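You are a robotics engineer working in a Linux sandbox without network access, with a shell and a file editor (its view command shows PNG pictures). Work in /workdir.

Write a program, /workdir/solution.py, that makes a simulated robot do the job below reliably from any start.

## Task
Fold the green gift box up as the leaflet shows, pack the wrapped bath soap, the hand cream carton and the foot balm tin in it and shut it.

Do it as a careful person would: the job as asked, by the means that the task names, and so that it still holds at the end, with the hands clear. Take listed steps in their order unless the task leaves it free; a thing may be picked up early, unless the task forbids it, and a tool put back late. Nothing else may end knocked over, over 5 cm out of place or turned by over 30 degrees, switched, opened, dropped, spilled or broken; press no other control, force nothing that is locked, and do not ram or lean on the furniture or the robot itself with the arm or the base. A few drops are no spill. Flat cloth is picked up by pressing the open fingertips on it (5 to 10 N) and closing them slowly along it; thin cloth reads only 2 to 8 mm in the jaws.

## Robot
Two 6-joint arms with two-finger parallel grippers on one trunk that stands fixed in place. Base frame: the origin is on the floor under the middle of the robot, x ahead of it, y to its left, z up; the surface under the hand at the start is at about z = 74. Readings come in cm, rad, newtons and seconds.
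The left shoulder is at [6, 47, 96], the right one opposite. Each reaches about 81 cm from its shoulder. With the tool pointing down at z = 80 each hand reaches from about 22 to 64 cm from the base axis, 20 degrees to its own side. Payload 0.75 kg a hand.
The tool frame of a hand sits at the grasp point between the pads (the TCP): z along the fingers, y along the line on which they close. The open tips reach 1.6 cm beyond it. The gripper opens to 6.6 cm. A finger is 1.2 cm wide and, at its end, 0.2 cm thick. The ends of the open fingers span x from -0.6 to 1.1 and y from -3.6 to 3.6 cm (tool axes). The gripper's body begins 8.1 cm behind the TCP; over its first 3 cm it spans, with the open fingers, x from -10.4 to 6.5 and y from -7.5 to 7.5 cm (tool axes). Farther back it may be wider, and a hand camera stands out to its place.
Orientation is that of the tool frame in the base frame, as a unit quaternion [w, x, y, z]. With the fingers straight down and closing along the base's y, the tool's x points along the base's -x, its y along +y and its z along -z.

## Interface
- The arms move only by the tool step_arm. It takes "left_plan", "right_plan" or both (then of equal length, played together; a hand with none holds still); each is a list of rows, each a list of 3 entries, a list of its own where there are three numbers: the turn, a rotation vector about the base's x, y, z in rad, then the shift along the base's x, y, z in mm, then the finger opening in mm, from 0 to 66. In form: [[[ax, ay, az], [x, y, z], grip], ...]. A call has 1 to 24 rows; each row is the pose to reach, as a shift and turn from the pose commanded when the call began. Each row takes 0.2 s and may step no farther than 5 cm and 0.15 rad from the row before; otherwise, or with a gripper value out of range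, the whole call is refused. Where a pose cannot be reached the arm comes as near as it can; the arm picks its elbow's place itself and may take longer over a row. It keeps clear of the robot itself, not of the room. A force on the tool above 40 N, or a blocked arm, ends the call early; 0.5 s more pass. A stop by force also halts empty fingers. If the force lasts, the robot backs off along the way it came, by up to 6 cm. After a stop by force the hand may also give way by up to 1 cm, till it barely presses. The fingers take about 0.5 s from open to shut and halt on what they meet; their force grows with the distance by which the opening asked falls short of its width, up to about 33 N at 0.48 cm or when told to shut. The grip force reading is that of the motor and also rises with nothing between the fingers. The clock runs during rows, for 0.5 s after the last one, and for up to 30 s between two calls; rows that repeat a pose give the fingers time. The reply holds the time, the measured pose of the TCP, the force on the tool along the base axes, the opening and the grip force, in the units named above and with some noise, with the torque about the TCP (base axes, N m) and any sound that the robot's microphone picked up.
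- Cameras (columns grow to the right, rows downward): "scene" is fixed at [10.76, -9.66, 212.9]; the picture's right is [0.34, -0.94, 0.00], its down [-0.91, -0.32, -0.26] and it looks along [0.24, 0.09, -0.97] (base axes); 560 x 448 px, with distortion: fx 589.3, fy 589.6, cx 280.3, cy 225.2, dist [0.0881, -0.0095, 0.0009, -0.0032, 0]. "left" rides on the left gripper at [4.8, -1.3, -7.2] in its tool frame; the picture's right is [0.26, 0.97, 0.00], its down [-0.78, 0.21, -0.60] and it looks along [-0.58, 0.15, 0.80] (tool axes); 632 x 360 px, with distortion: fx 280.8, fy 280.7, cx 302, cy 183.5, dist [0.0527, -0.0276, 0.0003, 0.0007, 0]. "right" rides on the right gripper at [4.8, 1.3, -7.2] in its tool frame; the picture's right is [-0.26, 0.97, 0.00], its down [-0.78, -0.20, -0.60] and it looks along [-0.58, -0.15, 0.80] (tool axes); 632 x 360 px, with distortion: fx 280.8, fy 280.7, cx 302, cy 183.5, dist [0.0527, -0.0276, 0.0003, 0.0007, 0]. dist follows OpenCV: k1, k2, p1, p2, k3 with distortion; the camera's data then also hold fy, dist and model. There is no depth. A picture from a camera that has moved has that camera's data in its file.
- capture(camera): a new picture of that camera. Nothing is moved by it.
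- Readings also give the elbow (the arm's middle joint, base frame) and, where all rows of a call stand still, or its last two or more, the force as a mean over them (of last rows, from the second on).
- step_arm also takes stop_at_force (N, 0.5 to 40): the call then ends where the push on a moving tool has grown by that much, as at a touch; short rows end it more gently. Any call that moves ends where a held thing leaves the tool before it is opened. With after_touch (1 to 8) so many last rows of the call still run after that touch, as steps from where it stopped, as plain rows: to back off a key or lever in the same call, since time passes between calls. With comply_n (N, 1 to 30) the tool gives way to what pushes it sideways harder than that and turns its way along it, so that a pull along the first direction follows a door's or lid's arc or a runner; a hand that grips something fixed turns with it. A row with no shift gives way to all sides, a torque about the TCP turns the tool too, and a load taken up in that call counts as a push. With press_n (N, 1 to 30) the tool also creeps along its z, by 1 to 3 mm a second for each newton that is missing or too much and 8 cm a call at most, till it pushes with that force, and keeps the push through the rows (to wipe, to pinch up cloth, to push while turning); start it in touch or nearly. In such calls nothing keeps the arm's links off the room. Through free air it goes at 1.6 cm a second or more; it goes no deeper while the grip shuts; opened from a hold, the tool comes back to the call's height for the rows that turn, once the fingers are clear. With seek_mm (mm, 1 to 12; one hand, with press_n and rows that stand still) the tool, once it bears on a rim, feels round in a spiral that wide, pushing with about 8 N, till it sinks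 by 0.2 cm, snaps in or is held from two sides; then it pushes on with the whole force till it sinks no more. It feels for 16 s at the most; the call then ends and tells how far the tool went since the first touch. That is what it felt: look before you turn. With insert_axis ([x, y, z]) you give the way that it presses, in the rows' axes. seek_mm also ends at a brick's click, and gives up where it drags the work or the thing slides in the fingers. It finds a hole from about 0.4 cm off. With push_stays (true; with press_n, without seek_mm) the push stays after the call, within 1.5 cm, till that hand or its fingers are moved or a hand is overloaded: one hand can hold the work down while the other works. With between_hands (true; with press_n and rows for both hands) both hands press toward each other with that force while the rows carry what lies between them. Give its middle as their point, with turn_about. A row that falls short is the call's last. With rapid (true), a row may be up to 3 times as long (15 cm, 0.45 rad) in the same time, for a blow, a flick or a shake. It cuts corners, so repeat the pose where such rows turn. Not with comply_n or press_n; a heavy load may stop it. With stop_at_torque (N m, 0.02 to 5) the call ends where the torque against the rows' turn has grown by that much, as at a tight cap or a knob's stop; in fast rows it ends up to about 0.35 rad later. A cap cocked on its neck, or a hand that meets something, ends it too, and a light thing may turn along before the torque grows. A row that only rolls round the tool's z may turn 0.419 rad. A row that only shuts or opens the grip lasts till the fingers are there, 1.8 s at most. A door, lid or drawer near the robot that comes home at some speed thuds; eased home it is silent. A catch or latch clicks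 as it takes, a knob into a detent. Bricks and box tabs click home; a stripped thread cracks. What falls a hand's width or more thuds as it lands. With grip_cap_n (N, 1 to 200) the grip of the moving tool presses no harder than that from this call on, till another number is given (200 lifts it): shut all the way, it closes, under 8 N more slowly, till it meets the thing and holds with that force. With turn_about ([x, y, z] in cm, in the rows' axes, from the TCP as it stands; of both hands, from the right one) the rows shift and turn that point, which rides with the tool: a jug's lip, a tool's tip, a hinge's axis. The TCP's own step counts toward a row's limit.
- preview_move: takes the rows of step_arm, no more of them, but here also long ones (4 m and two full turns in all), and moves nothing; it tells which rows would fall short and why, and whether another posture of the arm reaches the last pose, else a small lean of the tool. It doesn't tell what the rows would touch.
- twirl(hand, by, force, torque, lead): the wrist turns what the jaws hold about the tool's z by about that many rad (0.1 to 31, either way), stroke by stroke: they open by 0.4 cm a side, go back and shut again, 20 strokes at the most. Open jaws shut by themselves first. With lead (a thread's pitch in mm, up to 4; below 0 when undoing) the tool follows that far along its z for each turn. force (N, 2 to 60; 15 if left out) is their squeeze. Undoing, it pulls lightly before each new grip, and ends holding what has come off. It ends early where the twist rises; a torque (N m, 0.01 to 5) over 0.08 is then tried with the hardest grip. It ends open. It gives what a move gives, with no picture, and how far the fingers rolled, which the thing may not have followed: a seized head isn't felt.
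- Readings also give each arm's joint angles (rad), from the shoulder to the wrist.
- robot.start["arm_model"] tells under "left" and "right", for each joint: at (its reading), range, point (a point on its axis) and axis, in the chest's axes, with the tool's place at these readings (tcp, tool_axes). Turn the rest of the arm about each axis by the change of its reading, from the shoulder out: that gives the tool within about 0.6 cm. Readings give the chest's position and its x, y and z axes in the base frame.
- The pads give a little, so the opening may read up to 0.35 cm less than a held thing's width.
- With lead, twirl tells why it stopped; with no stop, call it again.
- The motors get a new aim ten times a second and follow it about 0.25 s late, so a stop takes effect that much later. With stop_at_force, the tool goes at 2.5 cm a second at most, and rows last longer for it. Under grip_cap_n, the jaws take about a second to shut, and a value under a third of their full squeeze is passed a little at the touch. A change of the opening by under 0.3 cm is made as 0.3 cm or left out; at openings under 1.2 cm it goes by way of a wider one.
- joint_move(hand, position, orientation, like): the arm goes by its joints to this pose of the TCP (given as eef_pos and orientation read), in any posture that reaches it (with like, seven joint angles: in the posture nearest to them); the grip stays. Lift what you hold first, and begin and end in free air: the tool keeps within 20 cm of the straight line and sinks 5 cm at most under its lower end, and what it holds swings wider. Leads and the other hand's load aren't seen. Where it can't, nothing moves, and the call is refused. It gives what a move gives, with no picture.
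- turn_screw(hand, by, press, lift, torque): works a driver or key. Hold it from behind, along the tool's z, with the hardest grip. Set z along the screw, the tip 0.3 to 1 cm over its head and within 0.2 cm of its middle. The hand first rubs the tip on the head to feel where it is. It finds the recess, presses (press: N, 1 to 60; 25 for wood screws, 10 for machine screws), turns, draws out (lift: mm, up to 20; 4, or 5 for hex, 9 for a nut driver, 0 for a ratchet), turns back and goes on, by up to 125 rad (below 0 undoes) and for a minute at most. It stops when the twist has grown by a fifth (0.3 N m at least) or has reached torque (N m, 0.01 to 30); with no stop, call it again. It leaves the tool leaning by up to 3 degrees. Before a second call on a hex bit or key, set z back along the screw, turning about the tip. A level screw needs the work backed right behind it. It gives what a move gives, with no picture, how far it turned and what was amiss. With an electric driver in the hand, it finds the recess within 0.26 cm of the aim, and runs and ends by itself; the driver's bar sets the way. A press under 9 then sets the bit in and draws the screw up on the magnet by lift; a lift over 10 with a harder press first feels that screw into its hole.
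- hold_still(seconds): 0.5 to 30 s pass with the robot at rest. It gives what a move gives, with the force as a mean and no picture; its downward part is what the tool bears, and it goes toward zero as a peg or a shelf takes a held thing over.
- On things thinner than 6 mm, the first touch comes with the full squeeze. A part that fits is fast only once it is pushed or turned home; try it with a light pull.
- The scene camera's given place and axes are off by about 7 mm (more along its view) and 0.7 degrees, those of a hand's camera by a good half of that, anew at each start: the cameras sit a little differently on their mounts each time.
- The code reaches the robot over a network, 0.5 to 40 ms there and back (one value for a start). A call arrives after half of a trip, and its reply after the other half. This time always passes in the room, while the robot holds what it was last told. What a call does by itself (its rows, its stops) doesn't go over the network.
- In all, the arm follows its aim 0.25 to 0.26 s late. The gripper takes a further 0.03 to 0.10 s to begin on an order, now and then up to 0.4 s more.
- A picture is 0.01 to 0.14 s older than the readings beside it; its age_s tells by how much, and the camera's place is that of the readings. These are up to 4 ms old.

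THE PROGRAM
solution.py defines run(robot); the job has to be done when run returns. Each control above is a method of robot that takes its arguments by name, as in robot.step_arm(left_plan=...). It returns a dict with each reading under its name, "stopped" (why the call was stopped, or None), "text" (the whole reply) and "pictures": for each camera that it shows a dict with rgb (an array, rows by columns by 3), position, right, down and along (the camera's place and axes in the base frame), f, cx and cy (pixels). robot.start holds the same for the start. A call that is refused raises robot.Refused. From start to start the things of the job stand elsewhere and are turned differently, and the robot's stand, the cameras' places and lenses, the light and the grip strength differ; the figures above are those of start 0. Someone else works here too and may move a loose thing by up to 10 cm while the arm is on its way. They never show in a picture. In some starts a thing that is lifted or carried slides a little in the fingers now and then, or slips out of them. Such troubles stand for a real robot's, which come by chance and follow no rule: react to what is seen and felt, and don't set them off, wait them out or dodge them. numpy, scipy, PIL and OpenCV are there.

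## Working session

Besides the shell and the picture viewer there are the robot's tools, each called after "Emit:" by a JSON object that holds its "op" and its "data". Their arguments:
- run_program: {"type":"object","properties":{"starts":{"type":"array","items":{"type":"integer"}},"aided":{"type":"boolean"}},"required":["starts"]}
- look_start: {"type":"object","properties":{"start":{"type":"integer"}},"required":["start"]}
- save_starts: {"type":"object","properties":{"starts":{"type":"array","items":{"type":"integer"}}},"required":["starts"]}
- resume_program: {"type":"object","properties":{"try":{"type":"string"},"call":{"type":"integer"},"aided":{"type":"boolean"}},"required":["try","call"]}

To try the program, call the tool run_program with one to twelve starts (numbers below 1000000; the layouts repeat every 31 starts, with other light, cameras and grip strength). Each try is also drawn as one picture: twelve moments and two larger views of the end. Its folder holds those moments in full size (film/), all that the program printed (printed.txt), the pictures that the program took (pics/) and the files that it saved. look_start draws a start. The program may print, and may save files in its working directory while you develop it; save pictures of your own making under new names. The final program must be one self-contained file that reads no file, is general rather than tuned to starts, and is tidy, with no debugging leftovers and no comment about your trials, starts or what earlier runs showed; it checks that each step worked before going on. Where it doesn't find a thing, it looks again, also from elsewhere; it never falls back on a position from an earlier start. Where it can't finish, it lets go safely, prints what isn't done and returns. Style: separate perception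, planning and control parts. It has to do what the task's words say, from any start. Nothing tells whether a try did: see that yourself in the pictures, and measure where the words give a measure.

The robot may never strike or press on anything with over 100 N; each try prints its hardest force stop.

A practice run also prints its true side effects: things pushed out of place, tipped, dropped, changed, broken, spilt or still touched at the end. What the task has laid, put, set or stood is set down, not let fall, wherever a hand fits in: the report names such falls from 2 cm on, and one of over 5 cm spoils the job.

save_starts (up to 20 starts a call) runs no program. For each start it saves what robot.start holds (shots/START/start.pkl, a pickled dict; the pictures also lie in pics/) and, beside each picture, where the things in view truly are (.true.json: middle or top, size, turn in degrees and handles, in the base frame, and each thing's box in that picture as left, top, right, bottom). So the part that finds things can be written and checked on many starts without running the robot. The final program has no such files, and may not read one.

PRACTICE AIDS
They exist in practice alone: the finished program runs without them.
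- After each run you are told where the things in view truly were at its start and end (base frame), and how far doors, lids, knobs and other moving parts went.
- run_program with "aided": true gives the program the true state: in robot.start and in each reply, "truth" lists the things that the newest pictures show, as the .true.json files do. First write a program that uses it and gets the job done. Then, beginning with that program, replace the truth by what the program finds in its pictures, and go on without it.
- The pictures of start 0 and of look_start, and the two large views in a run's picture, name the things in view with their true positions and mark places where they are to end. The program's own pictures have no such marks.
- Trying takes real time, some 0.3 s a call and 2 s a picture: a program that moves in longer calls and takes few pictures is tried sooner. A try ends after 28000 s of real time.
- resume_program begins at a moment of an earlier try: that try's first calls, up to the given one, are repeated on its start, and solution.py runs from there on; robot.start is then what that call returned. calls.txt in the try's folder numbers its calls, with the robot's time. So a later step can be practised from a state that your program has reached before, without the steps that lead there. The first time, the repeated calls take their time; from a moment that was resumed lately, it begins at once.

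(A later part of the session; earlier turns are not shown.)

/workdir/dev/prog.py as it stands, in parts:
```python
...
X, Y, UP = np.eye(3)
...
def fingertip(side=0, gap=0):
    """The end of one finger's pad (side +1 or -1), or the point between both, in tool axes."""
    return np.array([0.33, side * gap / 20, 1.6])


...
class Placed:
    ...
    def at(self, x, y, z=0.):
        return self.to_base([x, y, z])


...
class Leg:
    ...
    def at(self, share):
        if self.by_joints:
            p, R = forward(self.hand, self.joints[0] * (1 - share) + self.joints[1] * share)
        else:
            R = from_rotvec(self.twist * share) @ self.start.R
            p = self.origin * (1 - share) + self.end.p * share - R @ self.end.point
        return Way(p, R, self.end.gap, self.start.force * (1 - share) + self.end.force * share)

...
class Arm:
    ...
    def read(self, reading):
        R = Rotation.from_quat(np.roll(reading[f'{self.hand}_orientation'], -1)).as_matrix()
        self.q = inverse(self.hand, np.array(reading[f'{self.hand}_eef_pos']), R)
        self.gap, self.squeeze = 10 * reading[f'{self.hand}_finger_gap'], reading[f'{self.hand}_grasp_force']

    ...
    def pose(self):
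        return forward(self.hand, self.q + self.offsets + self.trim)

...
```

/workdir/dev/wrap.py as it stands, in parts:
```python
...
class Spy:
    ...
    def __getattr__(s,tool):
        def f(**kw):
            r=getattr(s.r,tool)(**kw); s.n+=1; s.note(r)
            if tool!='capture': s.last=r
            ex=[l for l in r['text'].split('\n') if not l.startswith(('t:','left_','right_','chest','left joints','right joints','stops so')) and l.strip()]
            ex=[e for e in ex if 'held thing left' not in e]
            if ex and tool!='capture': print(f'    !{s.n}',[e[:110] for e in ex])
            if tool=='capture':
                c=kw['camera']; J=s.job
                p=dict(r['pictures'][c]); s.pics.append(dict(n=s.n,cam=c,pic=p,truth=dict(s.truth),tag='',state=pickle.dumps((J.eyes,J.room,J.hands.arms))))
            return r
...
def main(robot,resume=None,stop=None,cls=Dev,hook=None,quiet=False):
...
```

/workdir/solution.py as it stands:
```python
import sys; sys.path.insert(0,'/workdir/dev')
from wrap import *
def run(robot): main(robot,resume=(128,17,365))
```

Emit:
{"op": "resume_program", "data": {"try": "128_start365", "call": 812, "aided": true}}

```text
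start 365: the program ran to its end; ended at 1528 s after 54 calls; force stops 1, the hardest at 40 N; side effects: none; picture: runs/133_start365/film.png
truly, at the start (base frame, cm): green gift box middle [28.2, 14.6, 74.1], turned 21.0 degrees; wrapped bath soap middle [23.6, -19.4, 75.1], turned 116.0 degrees; green gift box inside top [28.1, 14.7, 74.3], turned 21.0 degrees; hand cream carton middle [46.5, -8.8, 75.1], turned -148.0 degrees; foot balm tin middle [39.4, -22.5, 75.1], turned 111.0 degrees; green gift box inner wall middle [34.4, -1.5, 74.1], turned to -0.0 degrees (shut 90.0, open 0.0); green gift box wall top middle [33.4, 1.2, 74.1], turned to -0.0 degrees (shut 90.0, open 0.0); green gift box front wall middle [32.3, 4.0, 74.1], turned to -0.0 degrees (shut 90.0, open 0.0); green gift box right side middle [39.7, 19.1, 74.1], turned to 0.0 degrees (shut 90.0, open 0.0); green gift box right front ear middle [43.7, 8.6, 74.1], turned to -0.0 degrees (shut 90.0, open 0.0); green gift box back wall middle [24.1, 25.1, 74.1], turned to -0.0 degrees (shut 90.0, open 0.0); green gift box left front ear middle [20.8, -0.4, 74.1], turned to -0.0 degrees (shut 90.0, open 0.0); green gift box left side middle [16.7, 10.1, 74.1], turned to 0.0 degrees (shut 90.0, open 0.0); green gift box right back ear middle [35.6, 29.5, 74.1], turned to 0.0 degrees (shut 90.0, open 0.0); leaflet middle [62.1, 31.0, 87.3], turned -79.0 degrees; green gift box lid middle [20.2, 35.2, 74.1], turned to -0.0 degrees (shut 90.0, open 0.0)
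truly, at the end (base frame, cm): green gift box middle [43.4, 0.7, 74.1], turned 11.0 degrees; wrapped bath soap middle [46.7, -1.0, 75.4], turned -79.0 degrees; foot balm tin middle [44.4, 5.4, 75.4], turned -38.0 degrees; leaflet middle [62.1, 31.0, 87.3], turned -79.0 degrees; green gift box wall top middle [45.1, -7.5, 79.5], turned to 85.9 degrees (shut 90.0, open 0.0); green gift box right back ear middle [48.3, 10.2, 76.8], turned to 89.5 degrees (shut 90.0, open 0.0); green gift box front wall middle [45.1, -7.8, 76.8], turned to 89.5 degrees (shut 90.0, open 0.0); green gift box inner wall middle [45.0, -7.1, 76.9], turned to 93.3 degrees (shut 90.0, open 0.0); green gift box lid flap middle [44.9, -6.7, 76.6], turned to 85.2 degrees (shut 90.0, open 0.0)
truly, parts that move: green gift box inner wall turns from 90 (shut) to 0 (open) degrees: -0 at the start, -0.1 to 110.9 on the way, 93.3 at the end; green gift box wall top turns from 90 (shut) to 0 (open) degrees: -0 at the start, -0.1 to 86 on the way, 85.9 at the end; green gift box front wall turns from 90 (shut) to 0 (open) degrees: -0 at the start, -0.1 to 90.6 on the way, 89.5 at the end; green gift box right side turns from 90 (shut) to 0 (open) degrees: 0 at the start, 0 to 140.3 on the way, 89.7 at the end; green gift box right front ear turns from 90 (shut) to 0 (open) degrees: -0 at the start, -11.7 to 157.6 on the way, 89.6 at the end; green gift box back wall turns from 90 (shut) to 0 (open) degrees: -0 at the start, -1.3 to 90.6 on the way, 87.8 at the end; green gift box left front ear turns from 90 (shut) to 0 (open) degrees: -0 at the start, -29 to 161.5 on the way, 89.6 at the end; green gift box left side turns from 90 (shut) to 0 (open) degrees: 0 at the start, 0 to 147.3 on the way,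 89.7 at the end
== 17 #812 shut the lid [0s] bw=24 fw=90 iw=94 lbe=88 lfe=90 llw=90 ls=89 lf=62 rbe=88 rfe=90 rlw=91 rs=89 wt=86
  plan Tuck (1,) 5.0 
  #815 approach r [42.9  2.3 11. ] e[-0.3  0.9 -0.1] bw=16/24 l=9/-1 trim[-0.2  0.2  0.1]0.2 w0.000
  plan LidPush (1,) 5.0 
  #824 approach l [42.8  2.4 11. ] e[-0.4  0.9 -0.1] bw=17/24 l=8/-1 trim[-0.   0.2 -0.2]0.3 w0.000
  #839 swing_lid r [42.8  2.6 10.7] e[-0.4  1.2 -0.4]  trim[-0.1  0.4 -0. ]0.5 w0.010
  tuck from 59 69
  tuck 58/61 60/114 76/125 76/124 77/96 92/86
  check [43.   1.4 11.9] 89 93 [0.003, 0.004] bw=88 fw=90 iw=93 lbe=90 lfe=90 llw=90 ls=90 l=91 lf=88 rbe=90 rfe=90 rlw=91 rs=90 wt=86
  check [43.   1.4 12.1] 89 93 [0.002, 0.008] bw=88 fw=90 iw=93 lbe=90 lfe=90 llw=90 ls=90 l=95 lf=85 rbe=90 rfe=90 rlw=91 rs=90 wt=86
DONE travel err [0.5 0.6 0.6] [ 0.   0.1 -0.3]
#866 [67s] bw=88 fw=90 iw=93 lbe=90 lfe=90 llw=90 ls=90 l=95 lf=85 rbe=90 rfe=90 rlw=91 rs=90 wt=86
```

```bash
cd /workdir; cp -r src src_134; cp dev/prog.py solution.py; python3 -c "import ast;ast.parse(open('solution.py').read())"
```

```text
(no output)
```

Emit:
{"op": "run_program", "data": {"starts": [379,380,381,382,383,384,385,386]}}

```text
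start 379: the program ran to its end; ended at 1808 s after 976 calls; force stops 3, the hardest at 40 N; side effects: none; picture: runs/134_start379/film.png
truly, at the start (base frame, cm): green gift box middle [27.5, 19.8, 74.1], turned 26.0 degrees; wrapped bath soap middle [26.1, -13.7, 75.1], turned 9.0 degrees; green gift box inside top [27.4, 19.9, 74.3], turned 26.0 degrees; hand cream carton middle [33.0, -6.4, 75.1], turned -1.0 degrees; foot balm tin middle [45.3, -5.1, 75.1], turned -60.0 degrees; green gift box inner wall middle [34.9, 4.2, 74.1], turned to -0.0 degrees (shut 90.0, open 0.0); green gift box wall top middle [33.7, 6.9, 74.1], turned to -0.0 degrees (shut 90.0, open 0.0); green gift box front wall middle [32.4, 9.6, 74.1], turned to -0.0 degrees (shut 90.0, open 0.0); green gift box left front ear middle [21.3, 4.3, 74.1], turned to -0.0 degrees (shut 90.0, open 0.0); green gift box right front ear middle [43.4, 15.0, 74.1], turned to -0.0 degrees (shut 90.0, open 0.0); green gift box right side middle [38.6, 25.1, 74.1], turned to 0.0 degrees (shut 90.0, open 0.0); green gift box left side middle [16.4, 14.5, 74.1], turned to 0.0 degrees (shut 90.0, open 0.0); green gift box back wall middle [22.6, 30.0, 74.1], turned to -0.0 degrees (shut 90.0, open 0.0); green gift box right back ear middle [33.7, 35.3, 74.1], turned to 0.0 degrees (shut 90.0, open 0.0); leaflet middle [60.9, 27.7, 87.3], turned -86.0 degrees; green gift box lid middle [17.9, 39.7, 74.1], turned to 0.0 degrees (shut 90.0, open 0.0)
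truly, at the end (base frame, cm): green gift box middle [41.5, -1.4, 74.1], turned 20.0 degrees; wrapped bath soap middle [44.6, -3.0, 75.4], turned 111.0 degrees; foot balm tin middle [41.7, 3.3, 75.4], turned -2.0 degrees; leaflet middle [60.9, 27.7, 87.3], turned -86.0 degrees; green gift box wall top middle [44.4, -9.2, 79.5], turned to 86.4 degrees (shut 90.0, open 0.0); green gift box front wall middle [44.5, -9.5, 76.8], turned to 89.5 degrees (shut 90.0, open 0.0); green gift box inner wall middle [44.2, -8.8, 76.9], turned to 92.8 degrees (shut 90.0, open 0.0); green gift box right back ear middle [44.9, 8.8, 76.8], turned to 89.5 degrees (shut 90.0, open 0.0); green gift box back wall middle [38.4, 6.8, 76.8], turned to 87.8 degrees (shut 90.0, open 0.0); green gift box lid flap middle [44.1, -8.4, 76.6], turned to 85.3 degrees (shut 90.0, open 0.0); green gift box left side middle [32.4, -4.7, 76.8], turned to 89.7 degrees (shut 90.0, open 0.0)
truly, parts that move: green gift box inner wall turns from 90 (shut) to 0 (open) degrees: -0 at the start, -0 to 111.2 on the way, 92.8 at the end; green gift box wall top turns from 90 (shut) to 0 (open) degrees: -0 at the start, -0 to 96 on the way, 86.4 at the end; green gift box front wall turns from 90 (shut) to 0 (open) degrees: -0 at the start, -0.1 to 90.5 on the way, 89.5 at the end; green gift box left front ear turns from 90 (shut) to 0 (open) degrees: -0 at the start, -28.7 to 159.5 on the way, 89.6 at the end; green gift box right front ear turns from 90 (shut) to 0 (open) degrees: -0 at the start, -16.1 to 154.8 on the way, 89.6 at the end; green gift box right side turns from 90 (shut) to 0 (open) degrees: 0 at the start, 0 to 142.1 on the way, 89.7 at the end; green gift box left side turns from 90 (shut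) to 0 (open) degrees: 0 at the start, 0 to 147.3 on the way, 89.7 at the end; green gift box back wall turns from 90 (shut) to 0 (open) degrees: -0 at the start, -0.7 to 90.6 on the way, 87.8 at the end
Trying again: a move was stopped: stopped in row 6 (right hand): the force on the tool passed its limit at 40 N (the readings are from after the stop); the commanded pose is now the measured one.
Trying again: a move was stopped: stopped in row 5 (right hand): the force on the tool passed its limit at 40 N (the readings are from after the stop); the commanded pose is now the measured one.
Trying again: a move was stopped: stopped in row 6 (right hand): the force on the tool passed its limit at 40 N (the readings are from after the stop); the commanded pose is now the measured one.
Trying again: the inner wall did not come down.
The box is folded, packed and shut.

start 380: the program ran to its end; ended at 1506 s after 805 calls; force stops 0; side effects: none; picture: runs/134_start380/film.png
truly, at the start (base frame, cm): green gift box middle [31.1, 22.9, 74.1], turned 2.0 degrees; wrapped bath soap middle [57.0, -13.3, 75.1], turned 51.0 degrees; green gift box inside top [31.1, 23.1, 74.3], turned 2.0 degrees; hand cream carton middle [27.3, -12.5, 75.1], turned 58.0 degrees; foot balm tin middle [37.2, 0.1, 75.1], turned -174.0 degrees; green gift box right side middle [43.4, 23.3, 74.1], turned to 0.0 degrees (shut 90.0, open 0.0); green gift box inner wall middle [31.7, 5.7, 74.1], turned to -0.0 degrees (shut 90.0, open 0.0); green gift box right back ear middle [43.0, 34.6, 74.1], turned to 0.0 degrees (shut 90.0, open 0.0); leaflet middle [62.9, 27.7, 87.3], turned -91.0 degrees; green gift box wall top middle [31.6, 8.6, 74.1], turned to -0.0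 degrees (shut 90.0, open 0.0); green gift box back wall middle [30.7, 34.2, 74.1], turned to -0.0 degrees (shut 90.0, open 0.0); green gift box right front ear middle [43.7, 12.1, 74.1], turned to -0.0 degrees (shut 90.0, open 0.0); green gift box front wall middle [31.5, 11.6, 74.1], turned to -0.0 degrees (shut 90.0, open 0.0); green gift box left front ear middle [19.2, 11.2, 74.1], turned to -0.0 degrees (shut 90.0, open 0.0); green gift box left side middle [18.8, 22.5, 74.1], turned to 0.0 degrees (shut 90.0, open 0.0); green gift box left back ear middle [18.4, 33.7, 74.1], turned to 0.0 degrees (shut 90.0, open 0.0)
truly, at the end (base frame, cm): green gift box middle [40.6, 1.2, 74.1], turned 21.0 degrees; wrapped bath soap middle [44.1, -0.7, 75.4], turned 112.0 degrees; foot balm tin middle [41.1, 6.5, 75.4], turned 166.0 degrees; leaflet middle [62.9, 27.7, 87.3], turned -91.0 degrees; green gift box right back ear middle [43.9, 11.4, 76.8], turned to 89.5 degrees (shut 90.0, open 0.0); green gift box back wall middle [37.5, 9.4, 76.8], turned to 87.8 degrees (shut 90.0, open 0.0); green gift box wall top middle [43.6, -6.6, 79.5], turned to 86.2 degrees (shut 90.0, open 0.0); green gift box front wall middle [43.8, -6.9, 76.8], turned to 89.5 degrees (shut 90.0, open 0.0); green gift box inner wall middle [43.5, -6.2, 76.9], turned to 93.0 degrees (shut 90.0, open 0.0); green gift box lid flap middle [43.3, -5.8, 76.6], turned to 85.2 degrees (shut 90.0, open 0.0)
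truly, parts that move: green gift box right side turns from 90 (shut) to 0 (open) degrees: 0 at the start, 0 to 145.3 on the way, 89.7 at the end; green gift box inner wall turns from 90 (shut) to 0 (open) degrees: -0 at the start, -0.1 to 108.6 on the way, 93 at the end; green gift box right back ear turns from 90 (shut) to 0 (open) degrees: 0 at the start, -27.9 to 160.9 on the way, 89.5 at the end; green gift box wall top turns from 90 (shut) to 0 (open) degrees: -0 at the start, -0.1 to 86.6 on the way, 86.2 at the end; green gift box back wall turns from 90 (shut) to 0 (open) degrees: -0 at the start, -1.1 to 90.6 on the way, 87.8 at the end; green gift box right front ear turns from 90 (shut) to 0 (open) degrees: -0 at the start, -28 to 158.8 on the way, 89.6 at the end; green gift box front wall turns from 90 (shut) to 0 (open) degrees: -0 at the start, -0.2 to 90.5 on the way, 89.5 at the end; green gift box left front ear turns from 90 (shut) to 0 (open) degrees: -0 at the start, -37.6 to 161.9 on the way, 89.6 at the end
The box is folded, packed and shut.

start 381: the program ran to its end; ended at 213 s after 111 calls; force stops 0; side effects: gb box is still touched; picture: runs/134_start381/film.png
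truly, at the start (base frame, cm): green gift box middle [42.3, 9.1, 74.1], turned -9.0 degrees; wrapped bath soap middle [57.9, -26.6, 75.1], turned -97.0 degrees; green gift box inside top [42.3, 9.2, 74.3], turned -9.0 degrees; hand cream carton middle [44.4, -17.0, 75.1], turned 7.0 degrees; foot balm tin middle [37.0, -38.7, 75.1], turned -144.0 degrees; green gift box left front ear middle [28.4, -0.1, 74.1], turned to -0.0 degrees (shut 90.0, open 0.0); green gift box front wall middle [40.5, -2.1, 74.1], turned to -0.0 degrees (shut 90.0, open 0.0); green gift box left side middle [30.1, 11.0, 74.1], turned to 0.0 degrees (shut 90.0, open 0.0); green gift box wall top middle [40.0, -5.1, 74.1], turned to -0.0 degrees (shut 90.0, open 0.0); green gift box inner wall middle [39.6, -8.0, 74.1], turned to -0.0 degrees (shut 90.0, open 0.0); green gift box left back ear middle [31.9, 22.1, 74.1], turned to 0.0 degrees (shut 90.0, open 0.0); green gift box back wall middle [44.0, 20.3, 74.1], turned to -0.0 degrees (shut 90.0, open 0.0); green gift box right front ear middle [52.7, -4.0, 74.1], turned to -0.0 degrees (shut 90.0, open 0.0); green gift box right side middle [54.4, 7.2, 74.1], turned to 0.0 degrees (shut 90.0, open 0.0); green gift box right back ear middle [56.2, 18.3, 74.1], turned to 0.0 degrees (shut 90.0, open 0.0); green gift box left lid wing middle [34.6, 33.0, 74.1], turned to 0.0 degrees (shut 90.0, open 0.0)
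truly, at the end (base frame, cm): green gift box middle [28.8, 36.2, 103.7], turned -93.0 degrees; wrapped bath soap middle [57.9, -26.6, 75.1], turned -97.0 degrees; green gift box inside top [29.0, 36.3, 103.8], turned -93.0 degrees; hand cream carton middle [44.4, -17.0, 75.1], turned 7.0 degrees; foot balm tin middle [37.0, -38.7, 75.1], turned -144.0 degrees; green gift box left side middle [28.9, 43.5, 96.4], turned to 82.3 degrees (shut 90.0, open 0.0); green gift box left back ear middle [40.1, 44.0, 96.2], turned to -13.8 degrees (shut 90.0, open 0.0); green gift box back wall middle [40.1, 36.4, 104.1], turned to -1.1 degrees (shut 90.0, open 0.0); green gift box left front ear middle [17.8, 43.6, 95.3], turned to -13.8 degrees (shut 90.0, open 0.0); green gift box front wall middle [17.5, 36.0, 103.3], turned to 0.1 degrees (shut 90.0, open 0.0); green gift box right side middle [28.5, 30.0, 114.3], turned to 0.3 degrees (shut 90.0, open 0.0); green gift box wall top middle [14.5, 35.9, 103.2], turned to -0.1 degrees (shut 90.0, open 0.0); green gift box right back ear middle [39.8, 30.2, 114.8], turned to 0.2 degrees (shut 90.0, open 0.0); green gift box lid middle [50.9, 36.3, 104.4], turned to -0.7 degrees (shut 90.0, open 0.0); green gift box left lid wing middle [51.5, 42.1, 94.7], turned to 0.3 degrees (shut 90.0, open 0.0); green gift box inner wall middle [11.6, 35.9, 103.0], turned to -0.0 degrees (shut 90.0, open 0.0)
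truly, parts that move: green gift box left front ear turns from 90 (shut) to 0 (open) degrees: -0 at the start, -23.4 to -0 on the way, -13.8 at the end; green gift box front wall turns from 90 (shut) to 0 (open) degrees: -0 at the start, -0 to 0.8 on the way, 0.1 at the end; green gift box left side turns from 90 (shut) to 0 (open) degrees: 0 at the start, 0 to 144.4 on the way, 82.3 at the end; green gift box wall top turns from 90 (shut) to 0 (open) degrees: -0 at the start, -0.1 to -0 on the way, -0.1 at the end; green gift box inner wall turns from 90 (shut) to 0 (open) degrees: -0 at the start, -0 to -0 on the way, -0 at the end; green gift box left back ear turns from 90 (shut) to 0 (open) degrees: 0 at the start, -23.4 to 0.2 on the way, -13.8 at the end; green gift box back wall turns from 90 (shut) to 0 (open) degrees: -0 at the start, -1.9 to 0.2 on the way, -1.1 at the end; green gift box right front ear turns from 90 (shut) to 0 (open) degrees: -0 at the start, -0 to 0.1 on the way, 0.1 at the end
Trying again: a move was stopped: stopped in row 1 (left hand): the held thing left the tool; the commanded pose is now the measured one.
Trying again: the box does not look as it should.
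Trying again: the box does not look as it should.
Trying again: the box does not look as it should.
Trying again: the box does not look as it should.
Trying again: the box does not look as it should.
Trying again: the box does not look as it should.
Stopped: the box does not look as it should. Not done: raise the first side; raise the second side; fold the right back ear in; fold the left back ear in; fold the right front ear in; fold the left front ear in; roll the front wall over the ears; fold the right lid wing; fold the left lid wing; fold the lid flap; raise the back wall and the lid; pack the soap; pack the carton; pack the tin; see that the goods are in the box; shut the lid.

start 382: the program ran to its end; ended at 1518 s after 784 calls; force stops 2, the hardest at 42 N; side effects: none; picture: runs/134_start382/film.png
truly, at the start (base frame, cm): green gift box middle [48.7, -2.7, 74.1], turned 17.0 degrees; wrapped bath soap middle [24.2, -23.0, 75.1], turned -16.0 degrees; green gift box inside top [48.6, -2.5, 74.3], turned 17.0 degrees; hand cream carton middle [23.7, -12.9, 75.1], turned -51.0 degrees; foot balm tin middle [36.2, -25.9, 75.1], turned -175.0 degrees; green gift box left back ear middle [33.7, 4.6, 74.2], turned to 0.0 degrees (shut 90.0, open 0.0); green gift box left side middle [36.9, -6.2, 74.1], turned to -0.0 degrees (shut 90.0, open 0.0); green gift box left lid wing middle [31.4, 15.6, 74.2], turned to 0.0 degrees (shut 90.0, open 0.0); green gift box back wall middle [45.4, 8.2, 74.1], turned to 0.0 degrees (shut 90.0, open 0.0); green gift box lid middle [42.3, 18.5, 74.1], turned to -0.0 degrees (shut 90.0, open 0.0); green gift box left front ear middle [40.1, -17.0, 74.2], turned to -0.0 degrees (shut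 90.0, open 0.0); green gift box front wall middle [51.9, -13.5, 74.1], turned to -0.0 degrees (shut 90.0, open 0.0); green gift box lid flap middle [39.4, 28.5, 74.1], turned to 0.0 degrees (shut 90.0, open 0.0); green gift box wall top middle [52.8, -16.4, 74.1], turned to 0.0 degrees (shut 90.0, open 0.0); green gift box right back ear middle [57.2, 11.6, 74.1], turned to 0.0 degrees (shut 90.0, open 0.0); green gift box inner wall middle [53.6, -19.2, 74.1], turned to 0.0 degrees (shut 90.0, open 0.0)
truly, at the end (base frame, cm): green gift box wall top middle [37.6, -8.2, 79.5], turned to 86.5 degrees (shut 90.0, open 0.0); green gift box back wall middle [38.7, 8.9, 76.8], turned to 87.7 degrees (shut 90.0, open 0.0); green gift box front wall middle [37.5, -8.6, 76.8], turned to 89.5 degrees (shut 90.0, open 0.0); green gift box inner wall middle [37.6, -7.9, 76.9], turned to 92.7 degrees (shut 90.0, open 0.0); green gift box lid flap middle [37.6, -7.4, 76.9], turned to 86.3 degrees (shut 90.0, open 0.0)
truly, parts that move: green gift box left back ear turns from 90 (shut) to 0 (open) degrees: 0 at the start, -13.3 to 159.3 on the way, 89.5 at the end; green gift box left side turns from 90 (shut) to 0 (open) degrees: -0 at the start, -0 to 141.1 on the way, 89.7 at the end; green gift box left lid wing turns from 90 (shut) to 0 (open) degrees: 0 at the start, 0 to 159.1 on the way, 88.8 at the end; green gift box back wall turns from 90 (shut) to 0 (open) degrees: 0 at the start, -1.1 to 90.5 on the way, 87.7 at the end; green gift box lid turns from 90 (shut) to 0 (open) degrees: -0 at the start, -0.7 to 94.5 on the way, 93.4 at the end; green gift box left front ear turns from 90 (shut) to 0 (open) degrees: -0 at the start, -13.3 to 160.3 on the way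, 89.6 at the end; green gift box front wall turns from 90 (shut) to 0 (open) degrees: -0 at the start, -0.1 to 90.5 on the way, 89.5 at the end; green gift box lid flap turns from 90 (shut) to 0 (open) degrees: 0 at the start, 0 to 139.4 on the way, 86.3 at the end
Trying again: a move was stopped: stopped in row 8 (left hand): the force on the tool passed its limit at 40 N (the readings are from after the stop); the commanded pose is now the measured one.
Trying again: a move was stopped: stopped in row 10 (left hand): the force on the tool passed its limit at 42 N (the readings are from after the stop); the commanded pose is now the measured one.
The box is folded, packed and shut.

start 383: the program ran to its end; ended at 1343 s after 700 calls; force stops 0; side effects: none; picture: runs/134_start383/film.png
truly, at the start (base frame, cm): green gift box middle [44.0, 5.3, 74.1], turned -17.0 degrees; wrapped bath soap middle [31.0, -33.9, 75.1], turned -1.0 degrees; green gift box inside top [44.0, 5.5, 74.3], turned -17.0 degrees; hand cream carton middle [45.4, -21.4, 75.1], turned -162.0 degrees; foot balm tin middle [42.1, -38.8, 75.1], turned -55.0 degrees; green gift box left front ear middle [28.9, -1.8, 74.1], turned to -0.0 degrees (shut 90.0, open 0.0); green gift box left side middle [32.2, 8.9, 74.1], turned to 0.0 degrees (shut 90.0, open 0.0); green gift box front wall middle [40.6, -5.5, 74.1], turned to -0.0 degrees (shut 90.0, open 0.0); green gift box wall top middle [39.8, -8.4, 74.1], turned to -0.0 degrees (shut 90.0, open 0.0); green gift box inner wall middle [38.9, -11.2, 74.1], turned to -0.0 degrees (shut 90.0, open 0.0); green gift box left back ear middle [35.5, 19.7, 74.1], turned to 0.0 degrees (shut 90.0, open 0.0);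 green gift box back wall middle [47.3, 16.2, 74.1], turned to -0.0 degrees (shut 90.0, open 0.0); green gift box right front ear middle [52.4, -9.0, 74.1], turned to -0.0 degrees (shut 90.0, open 0.0); green gift box right side middle [55.7, 1.7, 74.1], turned to 0.0 degrees (shut 90.0, open 0.0); green gift box left lid wing middle [39.8, 30.1, 74.1], turned to 0.0 degrees (shut 90.0, open 0.0)
truly, at the end (base frame, cm): green gift box middle [39.2, 0.6, 74.1], turned -7.0 degrees; wrapped bath soap middle [41.6, -2.3, 75.4], turned -97.0 degrees; foot balm tin middle [42.1, 5.0, 75.4], turned -38.0 degrees; green gift box wall top middle [38.2, -7.7, 79.5], turned to 86.9 degrees (shut 90.0, open 0.0); green gift box back wall middle [40.3, 9.3, 76.8], turned to 87.6 degrees (shut 90.0, open 0.0); green gift box front wall middle [38.2, -8.0, 76.8], turned to 89.5 degrees (shut 90.0, open 0.0); green gift box inner wall middle [38.2, -7.3, 76.9], turned to 92.3 degrees (shut 90.0, open 0.0); green gift box lid flap middle [38.3, -6.9, 77.2], turned to 87.2 degrees (shut 90.0, open 0.0); green gift box right front ear middle [44.9, -8.5, 76.8], turned to 89.6 degrees (shut 90.0, open 0.0); green gift box right back ear middle [47.0, 8.0, 76.8], turned to 89.5 degrees (shut 90.0, open 0.0)
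truly, parts that move: green gift box left front ear turns from 90 (shut) to 0 (open) degrees: -0 at the start, -26.6 to 160 on the way, 89.6 at the end; green gift box left side turns from 90 (shut) to 0 (open) degrees: 0 at the start, 0 to 145.3 on the way, 89.6 at the end; green gift box front wall turns from 90 (shut) to 0 (open) degrees: -0 at the start, -0.1 to 90.9 on the way, 89.5 at the end; green gift box wall top turns from 90 (shut) to 0 (open) degrees: -0 at the start, -0.2 to 96.2 on the way, 86.9 at the end; green gift box inner wall turns from 90 (shut) to 0 (open) degrees: -0 at the start, -0.1 to 114.9 on the way, 92.3 at the end; green gift box left back ear turns from 90 (shut) to 0 (open) degrees: 0 at the start, -26.6 to 157.2 on the way, 89.5 at the end; green gift box back wall turns from 90 (shut) to 0 (open) degrees: -0 at the start, -1.1 to 90.5 on the way, 87.6 at the end; green gift box right front ear turns from 90 (shut) to 0 (open) degrees: -0 at the start, -26.3 to 158.3 on the way, 89.6 at the end
The box is folded, packed and shut.

start 384: the program ran to its end; ended at 1345 s after 715 calls; force stops 1, the hardest at 40 N; side effects: none; picture: runs/134_start384/film.png
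truly, at the start (base frame, cm): green gift box middle [43.4, 11.3, 74.1], turned 27.0 degrees; wrapped bath soap middle [48.5, -22.2, 75.1], turned 102.0 degrees; green gift box inside top [43.3, 11.5, 74.3], turned 27.0 degrees; hand cream carton middle [33.1, -23.8, 75.1], turned -127.0 degrees; foot balm tin middle [39.7, -37.0, 75.1], turned 114.0 degrees; green gift box left side middle [32.4, 5.7, 74.1], turned to 0.0 degrees (shut 90.0, open 0.0); green gift box left back ear middle [27.3, 15.7, 74.1], turned to 0.0 degrees (shut 90.0, open 0.0); green gift box left front ear middle [37.5, -4.3, 74.1], turned to -0.0 degrees (shut 90.0, open 0.0); green gift box back wall middle [38.2, 21.4, 74.1], turned to -0.0 degrees (shut 90.0, open 0.0); green gift box front wall middle [48.5, 1.2, 74.1], turned to -0.0 degrees (shut 90.0, open 0.0); green gift box wall top middle [49.9, -1.4, 74.1], turned to -0.0 degrees (shut 90.0, open 0.0); green gift box left lid wing middle [23.1, 26.2, 74.1], turned to 0.0 degrees (shut 90.0, open 0.0); green gift box inner wall middle [51.2, -4.0, 74.1], turned to -0.0 degrees (shut 90.0, open 0.0); green gift box right side middle [54.3, 16.9, 74.1], turned to 0.0 degrees (shut 90.0, open 0.0); green gift box lid middle [33.3, 31.0, 74.1], turned to -0.0 degrees (shut 90.0, open 0.0); green gift box right back ear middle [49.2, 26.9, 74.1], turned to 0.0 degrees (shut 90.0, open 0.0)
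truly, at the end (base frame, cm): green gift box middle [37.2, 0.1, 74.1], turned -5.0 degrees; wrapped bath soap middle [39.4, -2.8, 75.4], turned 85.0 degrees; foot balm tin middle [40.1, 4.4, 75.4], turned -15.0 degrees; green gift box wall top middle [36.5, -8.2, 79.5], turned to 88.1 degrees (shut 90.0, open 0.0); green gift box front wall middle [36.5, -8.5, 76.8], turned to 89.5 degrees (shut 90.0, open 0.0); green gift box back wall middle [37.9, 8.8, 76.8], turned to 87.7 degrees (shut 90.0, open 0.0); green gift box inner wall middle [36.5, -7.8, 76.9], turned to 91.1 degrees (shut 90.0, open 0.0); green gift box right front ear middle [43.2, -8.7, 76.8], turned to 89.6 degrees (shut 90.0, open 0.0); green gift box lid flap middle [36.6, -7.4, 76.7], turned to 85.8 degrees (shut 90.0, open 0.0); green gift box right back ear middle [44.6, 7.9, 76.8], turned to 89.5 degrees (shut 90.0, open 0.0)
truly, parts that move: green gift box left side turns from 90 (shut) to 0 (open) degrees: 0 at the start, 0 to 145.5 on the way, 89.6 at the end; green gift box left back ear turns from 90 (shut) to 0 (open) degrees: 0 at the start, -25.1 to 160.9 on the way, 89.5 at the end; green gift box left front ear turns from 90 (shut) to 0 (open) degrees: -0 at the start, -25.1 to 160.7 on the way, 89.6 at the end; green gift box back wall turns from 90 (shut) to 0 (open) degrees: -0 at the start, -1.6 to 90.5 on the way, 87.7 at the end; green gift box front wall turns from 90 (shut) to 0 (open) degrees: -0 at the start, -0.1 to 90.5 on the way, 89.5 at the end; green gift box wall top turns from 90 (shut) to 0 (open) degrees: -0 at the start, -0.1 to 98.1 on the way, 88.1 at the end; green gift box left lid wing turns from 90 (shut) to 0 (open) degrees: 0 at the start, 0 to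 158.8 on the way, 89 at the end; green gift box inner wall turns from 90 (shut) to 0 (open) degrees: -0 at the start, -0.1 to 110.9 on the way, 91.1 at the end
Trying again: a move was stopped: stopped in row 6 (left hand): the force on the tool passed its limit at 40 N (the readings are from after the stop); the commanded pose is now the measured one.
The box is folded, packed and shut.

start 385: the program ran to its end; ended at 1299 s after 661 calls; force stops 0; side effects: none; picture: runs/134_start385/film.png
truly, at the start (base frame, cm): green gift box middle [43.3, 13.4, 74.1], turned 31.0 degrees; wrapped bath soap middle [64.1, -19.5, 75.1], turned 84.0 degrees; green gift box inside top [43.2, 13.5, 74.3], turned 31.0 degrees; hand cream carton middle [46.1, -29.9, 75.1], turned -151.0 degrees; foot balm tin middle [61.6, -8.4, 75.1], turned 7.0 degrees; green gift box left side middle [32.7, 7.1, 74.1], turned to 0.0 degrees (shut 90.0, open 0.0); green gift box left back ear middle [26.9, 16.7, 74.1], turned to 0.0 degrees (shut 90.0, open 0.0); green gift box back wall middle [37.5, 23.1, 74.1], turned to -0.0 degrees (shut 90.0, open 0.0); green gift box left front ear middle [38.5, -2.6, 74.1], turned to -0.0 degrees (shut 90.0, open 0.0); green gift box left lid wing middle [22.1, 26.9, 74.1], turned to 0.0 degrees (shut 90.0, open 0.0); green gift box front wall middle [49.1, 3.7, 74.1], turned to -0.0 degrees (shut 90.0, open 0.0); green gift box lid middle [31.9, 32.4, 74.1], turned to 0.0 degrees (shut 90.0, open 0.0); green gift box wall top middle [50.7, 1.1, 74.1], turned to -0.0 degrees (shut 90.0, open 0.0); green gift box right side middle [53.8, 19.7, 74.1], turned to 0.0 degrees (shut 90.0, open 0.0); green gift box right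 back ear middle [48.0, 29.4, 74.1], turned to 0.0 degrees (shut 90.0, open 0.0); green gift box inner wall middle [52.2, -1.4, 74.1], turned to -0.0 degrees (shut 90.0, open 0.0)
truly, at the end (base frame, cm): green gift box middle [36.2, -0.1, 74.1], turned -6.0 degrees; wrapped bath soap middle [38.4, -3.0, 75.4], turned 85.0 degrees; foot balm tin middle [38.5, 4.4, 75.4], turned 73.0 degrees; green gift box wall top middle [35.4, -8.4, 79.5], turned to 86.0 degrees (shut 90.0, open 0.0); green gift box front wall middle [35.3, -8.7, 76.8], turned to 89.5 degrees (shut 90.0, open 0.0); green gift box inner wall middle [35.4, -8.0, 76.9], turned to 93.2 degrees (shut 90.0, open 0.0); green gift box right front ear middle [42.1, -9.1, 76.8], turned to 89.6 degrees (shut 90.0, open 0.0); green gift box back wall middle [37.1, 8.6, 76.8], turned to 87.7 degrees (shut 90.0, open 0.0); green gift box lid flap middle [35.4, -7.6, 76.7], turned to 85.7 degrees (shut 90.0, open 0.0); green gift box right back ear middle [43.8, 7.5, 76.8], turned to 89.5 degrees (shut 90.0, open 0.0)
truly, parts that move: green gift box left side turns from 90 (shut) to 0 (open) degrees: 0 at the start, 0 to 145.1 on the way, 89.6 at the end; green gift box left back ear turns from 90 (shut) to 0 (open) degrees: 0 at the start, -23.8 to 160 on the way, 89.5 at the end; green gift box back wall turns from 90 (shut) to 0 (open) degrees: -0 at the start, -1.3 to 90.6 on the way, 87.7 at the end; green gift box left front ear turns from 90 (shut) to 0 (open) degrees: -0 at the start, -23.9 to 161 on the way, 89.6 at the end; green gift box left lid wing turns from 90 (shut) to 0 (open) degrees: 0 at the start, 0 to 158 on the way, 89.5 at the end; green gift box front wall turns from 90 (shut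) to 0 (open) degrees: -0 at the start, -0.1 to 90.6 on the way, 89.5 at the end; green gift box lid turns from 90 (shut) to 0 (open) degrees: 0 at the start, -1 to 94.2 on the way, 94 at the end; green gift box wall top turns from 90 (shut) to 0 (open) degrees: -0 at the start, -0.1 to 97.4 on the way, 86 at the end
The box is folded, packed and shut.

start 386: the program ran to its end; ended at 1296 s after 676 calls; force stops 0; side effects: none; picture: runs/134_start386/film.png
truly, at the start (base frame, cm): green gift box middle [34.3, 4.1, 74.1], turned -22.0 degrees; wrapped bath soap middle [55.7, -23.9, 75.1], turned 14.0 degrees; green gift box inside top [34.4, 4.3, 74.3], turned -22.0 degrees; hand cream carton middle [28.6, -36.2, 75.1], turned -99.0 degrees; foot balm tin middle [24.2, -26.7, 75.1], turned 179.0 degrees; green gift box left side middle [22.9, 8.7, 74.1], turned to 0.0 degrees (shut 90.0, open 0.0); green gift box front wall middle [30.1, -6.4, 74.1], turned to -0.0 degrees (shut 90.0, open 0.0); green gift box left front ear middle [18.7, -1.8, 74.1], turned to -0.0 degrees (shut 90.0, open 0.0); green gift box wall top middle [29.0, -9.2, 74.1], turned to -0.0 degrees (shut 90.0, open 0.0); green gift box inner wall middle [27.9, -11.9, 74.1], turned to -0.0 degrees (shut 90.0, open 0.0); green gift box back wall middle [38.5, 14.6, 74.1], turned to -0.0 degrees (shut 90.0, open 0.0); green gift box left back ear middle [27.1, 19.1, 74.1], turned to 0.0 degrees (shut 90.0, open 0.0); green gift box right side middle [45.7, -0.5, 74.1], turned to 0.0 degrees (shut 90.0, open 0.0); green gift box right front ear middle [41.5, -10.9, 74.1], turned to -0.0 degrees (shut 90.0, open 0.0); green gift box right back ear middle [49.9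, 10.0, 74.1], turned to 0.0 degrees (shut 90.0, open 0.0); green gift box lid middle [42.6, 24.6, 74.1], turned to 0.0 degrees (shut 90.0, open 0.0)
truly, at the end (base frame, cm): green gift box middle [36.3, -0.4, 74.1], turned -10.0 degrees; wrapped bath soap middle [38.4, -3.7, 75.4], turned 80.0 degrees; foot balm tin middle [39.3, 4.5, 75.4], turned 112.0 degrees; green gift box wall top middle [34.9, -8.7, 79.5], turned to 86.2 degrees (shut 90.0, open 0.0); green gift box front wall middle [34.9, -9.0, 76.8], turned to 89.5 degrees (shut 90.0, open 0.0); green gift box right front ear middle [41.6, -9.8, 76.8], turned to 89.6 degrees (shut 90.0, open 0.0); green gift box inner wall middle [35.0, -8.3, 76.9], turned to 93.0 degrees (shut 90.0, open 0.0); green gift box lid flap middle [35.1, -7.9, 76.9], turned to 86.3 degrees (shut 90.0, open 0.0); green gift box back wall middle [37.7, 8.2, 76.8], turned to 87.7 degrees (shut 90.0, open 0.0); green gift box right back ear middle [44.3, 6.7, 76.8], turned to 89.5 degrees (shut 90.0, open 0.0)
truly, parts that move: green gift box left side turns from 90 (shut) to 0 (open) degrees: 0 at the start, 0 to 145.9 on the way, 89.6 at the end; green gift box front wall turns from 90 (shut) to 0 (open) degrees: -0 at the start, -0.1 to 90.6 on the way, 89.5 at the end; green gift box left front ear turns from 90 (shut) to 0 (open) degrees: -0 at the start, -26.3 to 161.6 on the way, 89.7 at the end; green gift box wall top turns from 90 (shut) to 0 (open) degrees: -0 at the start, -0.1 to 87.6 on the way, 86.2 at the end; green gift box inner wall turns from 90 (shut) to 0 (open) degrees: -0 at the start, -0 to 112.3 on the way, 93 at the end; green gift box back wall turns from 90 (shut) to 0 (open) degrees: -0 at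 the start, -1.2 to 90.5 on the way, 87.7 at the end; green gift box left back ear turns from 90 (shut) to 0 (open) degrees: 0 at the start, -26.3 to 160.1 on the way, 89.5 at the end; green gift box right side turns from 90 (shut) to 0 (open) degrees: 0 at the start, 0 to 145.3 on the way, 89.6 at the end
The box is folded, packed and shut.
```

```bash
cd /workdir; ls runs | tail -3; ls runs/134_start381 runs/134_start381/pics | head -70 | tr '\n' ' '; echo; sed -n '75,111p' runs/134_start381/calls.txt | cut -c1-200
```

```text
134_start384
134_start385
134_start386
runs/134_start381: calls.txt film film.png pics printed.txt solution.py  runs/134_start381/pics: 000_left.json 000_left.png 000_right.json 000_right.png 000_scene.json 000_scene.png 001_scene.json 001_scene.png 004_left.json 004_left.png 007_left.json 007_left.png 009_left.json 009_left.png 012_left.json 012_left.png 014_left.json 014_left.png 017_left.json 017_left.png 020_right.json 020_right.png 023_right.json 023_right.png 025_right.json 025_right.png 028_right.json 028_right.png 030_right.json 030_right.png 033_right.json 033_right.png 035_right.json 035_right.png 037_scene.json 037_scene.png 038_scene.json 038_scene.png 039_right.json 039_right.png 041_scene.json 041_scene.png 042_scene.json 042_scene.png 044_scene.json 044_scene.png 045_left.json 045_left.png 054_scene.json 054_scene.png 055_left.json 055_left.png 056_scene.json 056_scene.png 058_scene.json 058_scene.png 059_left.json 059_left.png 072_scene.json 072_scene.png 073_left.json 
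75 135.3 s step_arm
76 137.9 s step_arm
77 142.6 s step_arm
78 147.1 s step_arm
79 147.1 s capture
80 147.2 s capture
81 151.0 s step_arm
82 152.1 s step_arm
83 153.6 s step_arm
84 156.3 s step_arm
85 161.7 s step_arm
86 163.5 s step_arm
87 168.0 s step_arm
88 168.0 s capture
89 168.1 s capture
90 171.5 s step_arm
91 172.6 s step_arm
92 174.1 s step_arm
93 177.2 s step_arm
94 181.4 s step_arm
95 182.9 s step_arm
96 184.3 s step_arm
97 185.7 s step_arm
98 187.0 s step_arm
99 188.4 s step_arm
100 189.8 s step_arm
101 190.7 s step_arm
102 191.8 s step_arm
103 193.1 s step_arm
104 196.4 s step_arm
105 196.4 s capture
106 199.4 s capture
107 202.4 s capture
108 205.2 s capture
109 208.0 s capture
110 210.8 s capture
111 213.3 s capture
```

View /workdir/runs/134_start381/film.png

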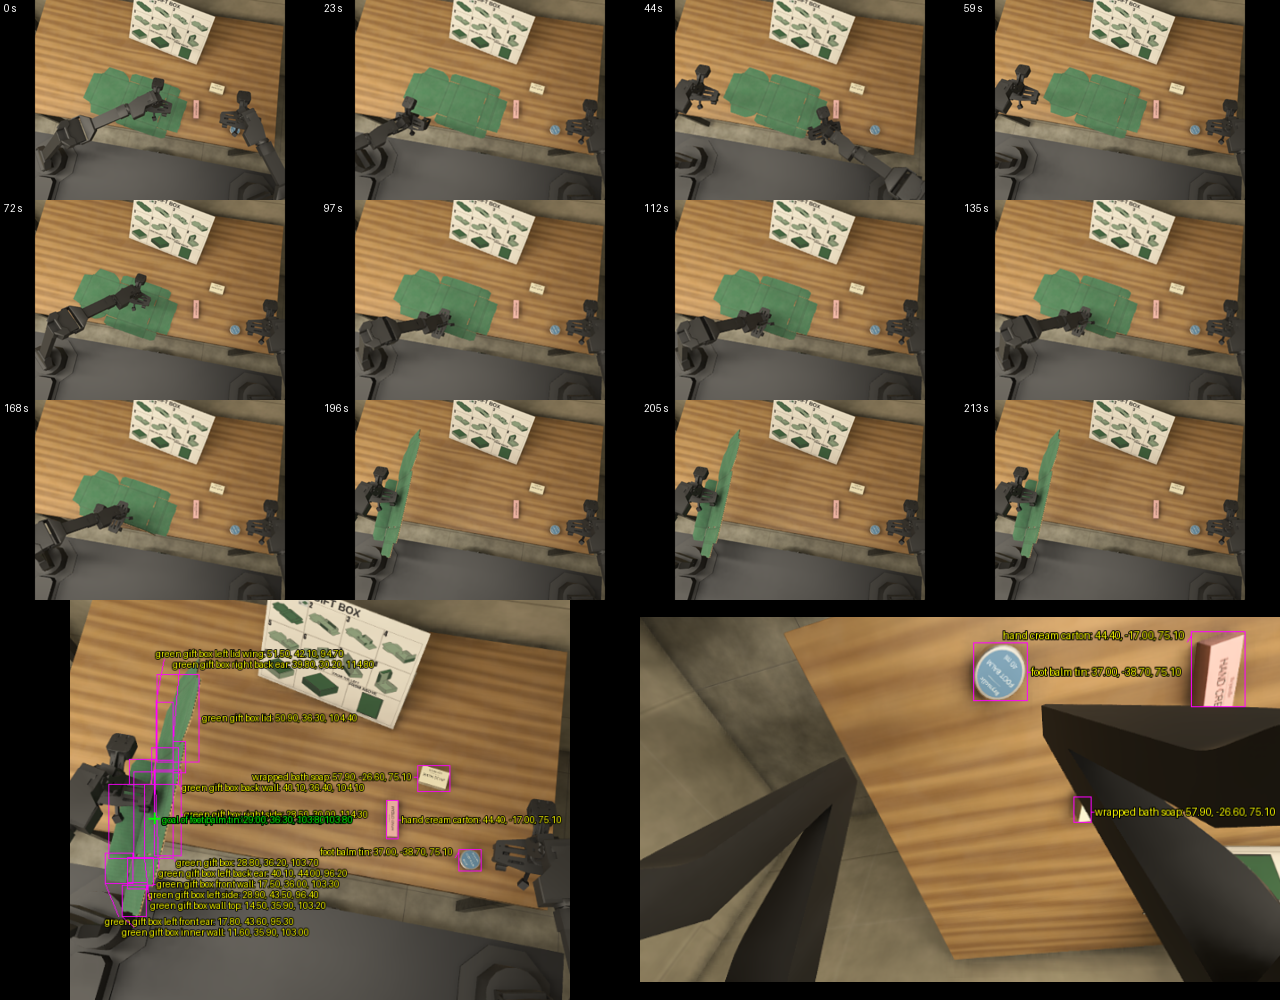

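```bash
cd /workdir; cp solution.py tmp/solution_134.py; sed -i "s/            ex=\[e for e in ex if 'held thing left' not in e\]/            ex=[e for e in ex if s.verbose or 'held thing left' not in e]/" dev/wrap.py; cat > dev/tstick.py <<'EOF'
from wrap import *
class D(Dev):
    def bend_once(self,plan,peak,level):
        H=self.hands; S=H.robot; S.verbose=True; c0=H.call; a=H[plan.hand]; side=np.cross(UP,plan.out)
        def call(tool,**kw):
            r=c0(tool,**kw); F=np.array(r[plan.hand+'_wrist_force']); tip=a.at(fingertip(-plan.sign,a.gap)); o=a.at(fingertip(plan.sign,a.gap)); R=a.pose()[1]
            print('     ',S.n,len(kw.get(plan.hand+'_plan',[])),'F',np.round([F@plan.out,F@side,F[2]]),'in %.2f %.2f out %.2f %.2f tilt %.0f'%((plan.crease-tip)@plan.out,tip[2]-74,(plan.crease-o)@plan.out,o[2]-74,np.degrees(np.arcsin(R[:,2]@plan.out))),'g%.0f/%.0f/%.0f'%(a.gap,a.goal.gap,a.squeeze)); return r
        H.call=call
        try: return super().bend_once(plan,peak,level)
        finally: H.call=c0
def go(robot,**kw): main(robot,cls=D,**kw)
EOF
printf "import sys; sys.path.insert(0,'/workdir/dev')\nfrom tstick import *\ndef run(robot): go(robot,stop=3,quiet=True)\n" > solution.py
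```

```text
(no output)
```

Emit:
{"op": "run_program", "data": {"starts": [381], "aided": true}}

```text
start 381: the program ran to its end; ended at 185 s after 103 calls; force stops 0; side effects: none; picture: runs/135_start381/film.png
truly, at the start (base frame, cm): green gift box middle [42.3, 9.1, 74.1], turned -9.0 degrees; wrapped bath soap middle [57.9, -26.6, 75.1], turned -97.0 degrees; green gift box inside top [42.3, 9.2, 74.3], turned -9.0 degrees; hand cream carton middle [44.4, -17.0, 75.1], turned 7.0 degrees; foot balm tin middle [37.0, -38.7, 75.1], turned -144.0 degrees; green gift box left front ear middle [28.4, -0.1, 74.1], turned to -0.0 degrees (shut 90.0, open 0.0); green gift box front wall middle [40.5, -2.1, 74.1], turned to -0.0 degrees (shut 90.0, open 0.0); green gift box left side middle [30.1, 11.0, 74.1], turned to 0.0 degrees (shut 90.0, open 0.0); green gift box wall top middle [40.0, -5.1, 74.1], turned to -0.0 degrees (shut 90.0, open 0.0); green gift box inner wall middle [39.6, -8.0, 74.1], turned to -0.0 degrees (shut 90.0, open 0.0); green gift box left back ear middle [31.9, 22.1, 74.1], turned to 0.0 degrees (shut 90.0, open 0.0); green gift box back wall middle [44.0, 20.3, 74.1], turned to -0.0 degrees (shut 90.0, open 0.0); green gift box right front ear middle [52.7, -4.0, 74.1], turned to -0.0 degrees (shut 90.0, open 0.0); green gift box right side middle [54.4, 7.2, 74.1], turned to 0.0 degrees (shut 90.0, open 0.0); green gift box right back ear middle [56.2, 18.3, 74.1], turned to 0.0 degrees (shut 90.0, open 0.0); green gift box left lid wing middle [34.6, 33.0, 74.1], turned to 0.0 degrees (shut 90.0, open 0.0)
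truly, at the end (base frame, cm): green gift box middle [39.6, 14.4, 74.1], turned -11.0 degrees; wrapped bath soap middle [57.9, -26.6, 75.1], turned -97.0 degrees; green gift box inside top [39.6, 14.6, 74.3], turned -11.0 degrees; hand cream carton middle [44.4, -17.0, 75.1], turned 7.0 degrees; foot balm tin middle [37.0, -38.7, 75.1], turned -144.0 degrees; green gift box left side middle [29.8, 16.3, 76.8], turned to 83.4 degrees (shut 90.0, open 0.0); green gift box left back ear middle [31.6, 27.4, 76.7], turned to -6.5 degrees (shut 90.0, open 0.0); green gift box back wall middle [41.7, 25.5, 74.1], turned to -0.0 degrees (shut 90.0, open 0.0); green gift box left front ear middle [27.3, 5.3, 76.7], turned to -6.5 degrees (shut 90.0, open 0.0); green gift box front wall middle [37.4, 3.3, 74.2], turned to 0.4 degrees (shut 90.0, open 0.0); green gift box left lid wing middle [32.7, 38.6, 74.2], turned to 0.0 degrees (shut 90.0, open 0.0); green gift box wall top middle [36.8, 0.3, 74.2], turned to -0.1 degrees (shut 90.0, open 0.0); green gift box lid middle [43.7, 36.1, 74.1], turned to 0.0 degrees (shut 90.0, open 0.0); green gift box right side middle [51.7, 12.1, 74.2], turned to 0.4 degrees (shut 90.0, open 0.0); green gift box inner wall middle [36.3, -2.6, 74.2], turned to -0.1 degrees (shut 90.0, open 0.0); green gift box right back ear middle [53.8, 23.1, 74.2], turned to 0.2 degrees (shut 90.0, open 0.0)
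truly, parts that move: green gift box left front ear turns from 90 (shut) to 0 (open) degrees: -0 at the start, -19.8 to 0.2 on the way, -6.5 at the end; green gift box front wall turns from 90 (shut) to 0 (open) degrees: -0 at the start, -0 to 0.8 on the way, 0.4 at the end; green gift box left side turns from 90 (shut) to 0 (open) degrees: 0 at the start, 0 to 143.3 on the way, 83.4 at the end; green gift box wall top turns from 90 (shut) to 0 (open) degrees: -0 at the start, -0.1 to -0 on the way, -0.1 at the end; green gift box inner wall turns from 90 (shut) to 0 (open) degrees: -0 at the start, -0.1 to -0 on the way, -0.1 at the end; green gift box left back ear turns from 90 (shut) to 0 (open) degrees: 0 at the start, -19.8 to 0.2 on the way, -6.5 at the end; green gift box back wall turns from 90 (shut) to 0 (open) degrees: -0 at the start, -0 to 0.2 on the way, -0 at the end; green gift box right front ear turns from 90 (shut) to 0 (open) degrees: -0 at the start, -0 to 0.2 on the way, 0.2 at the end
#103 [148s] lbe=-6 lfe=-6 ls=83
```

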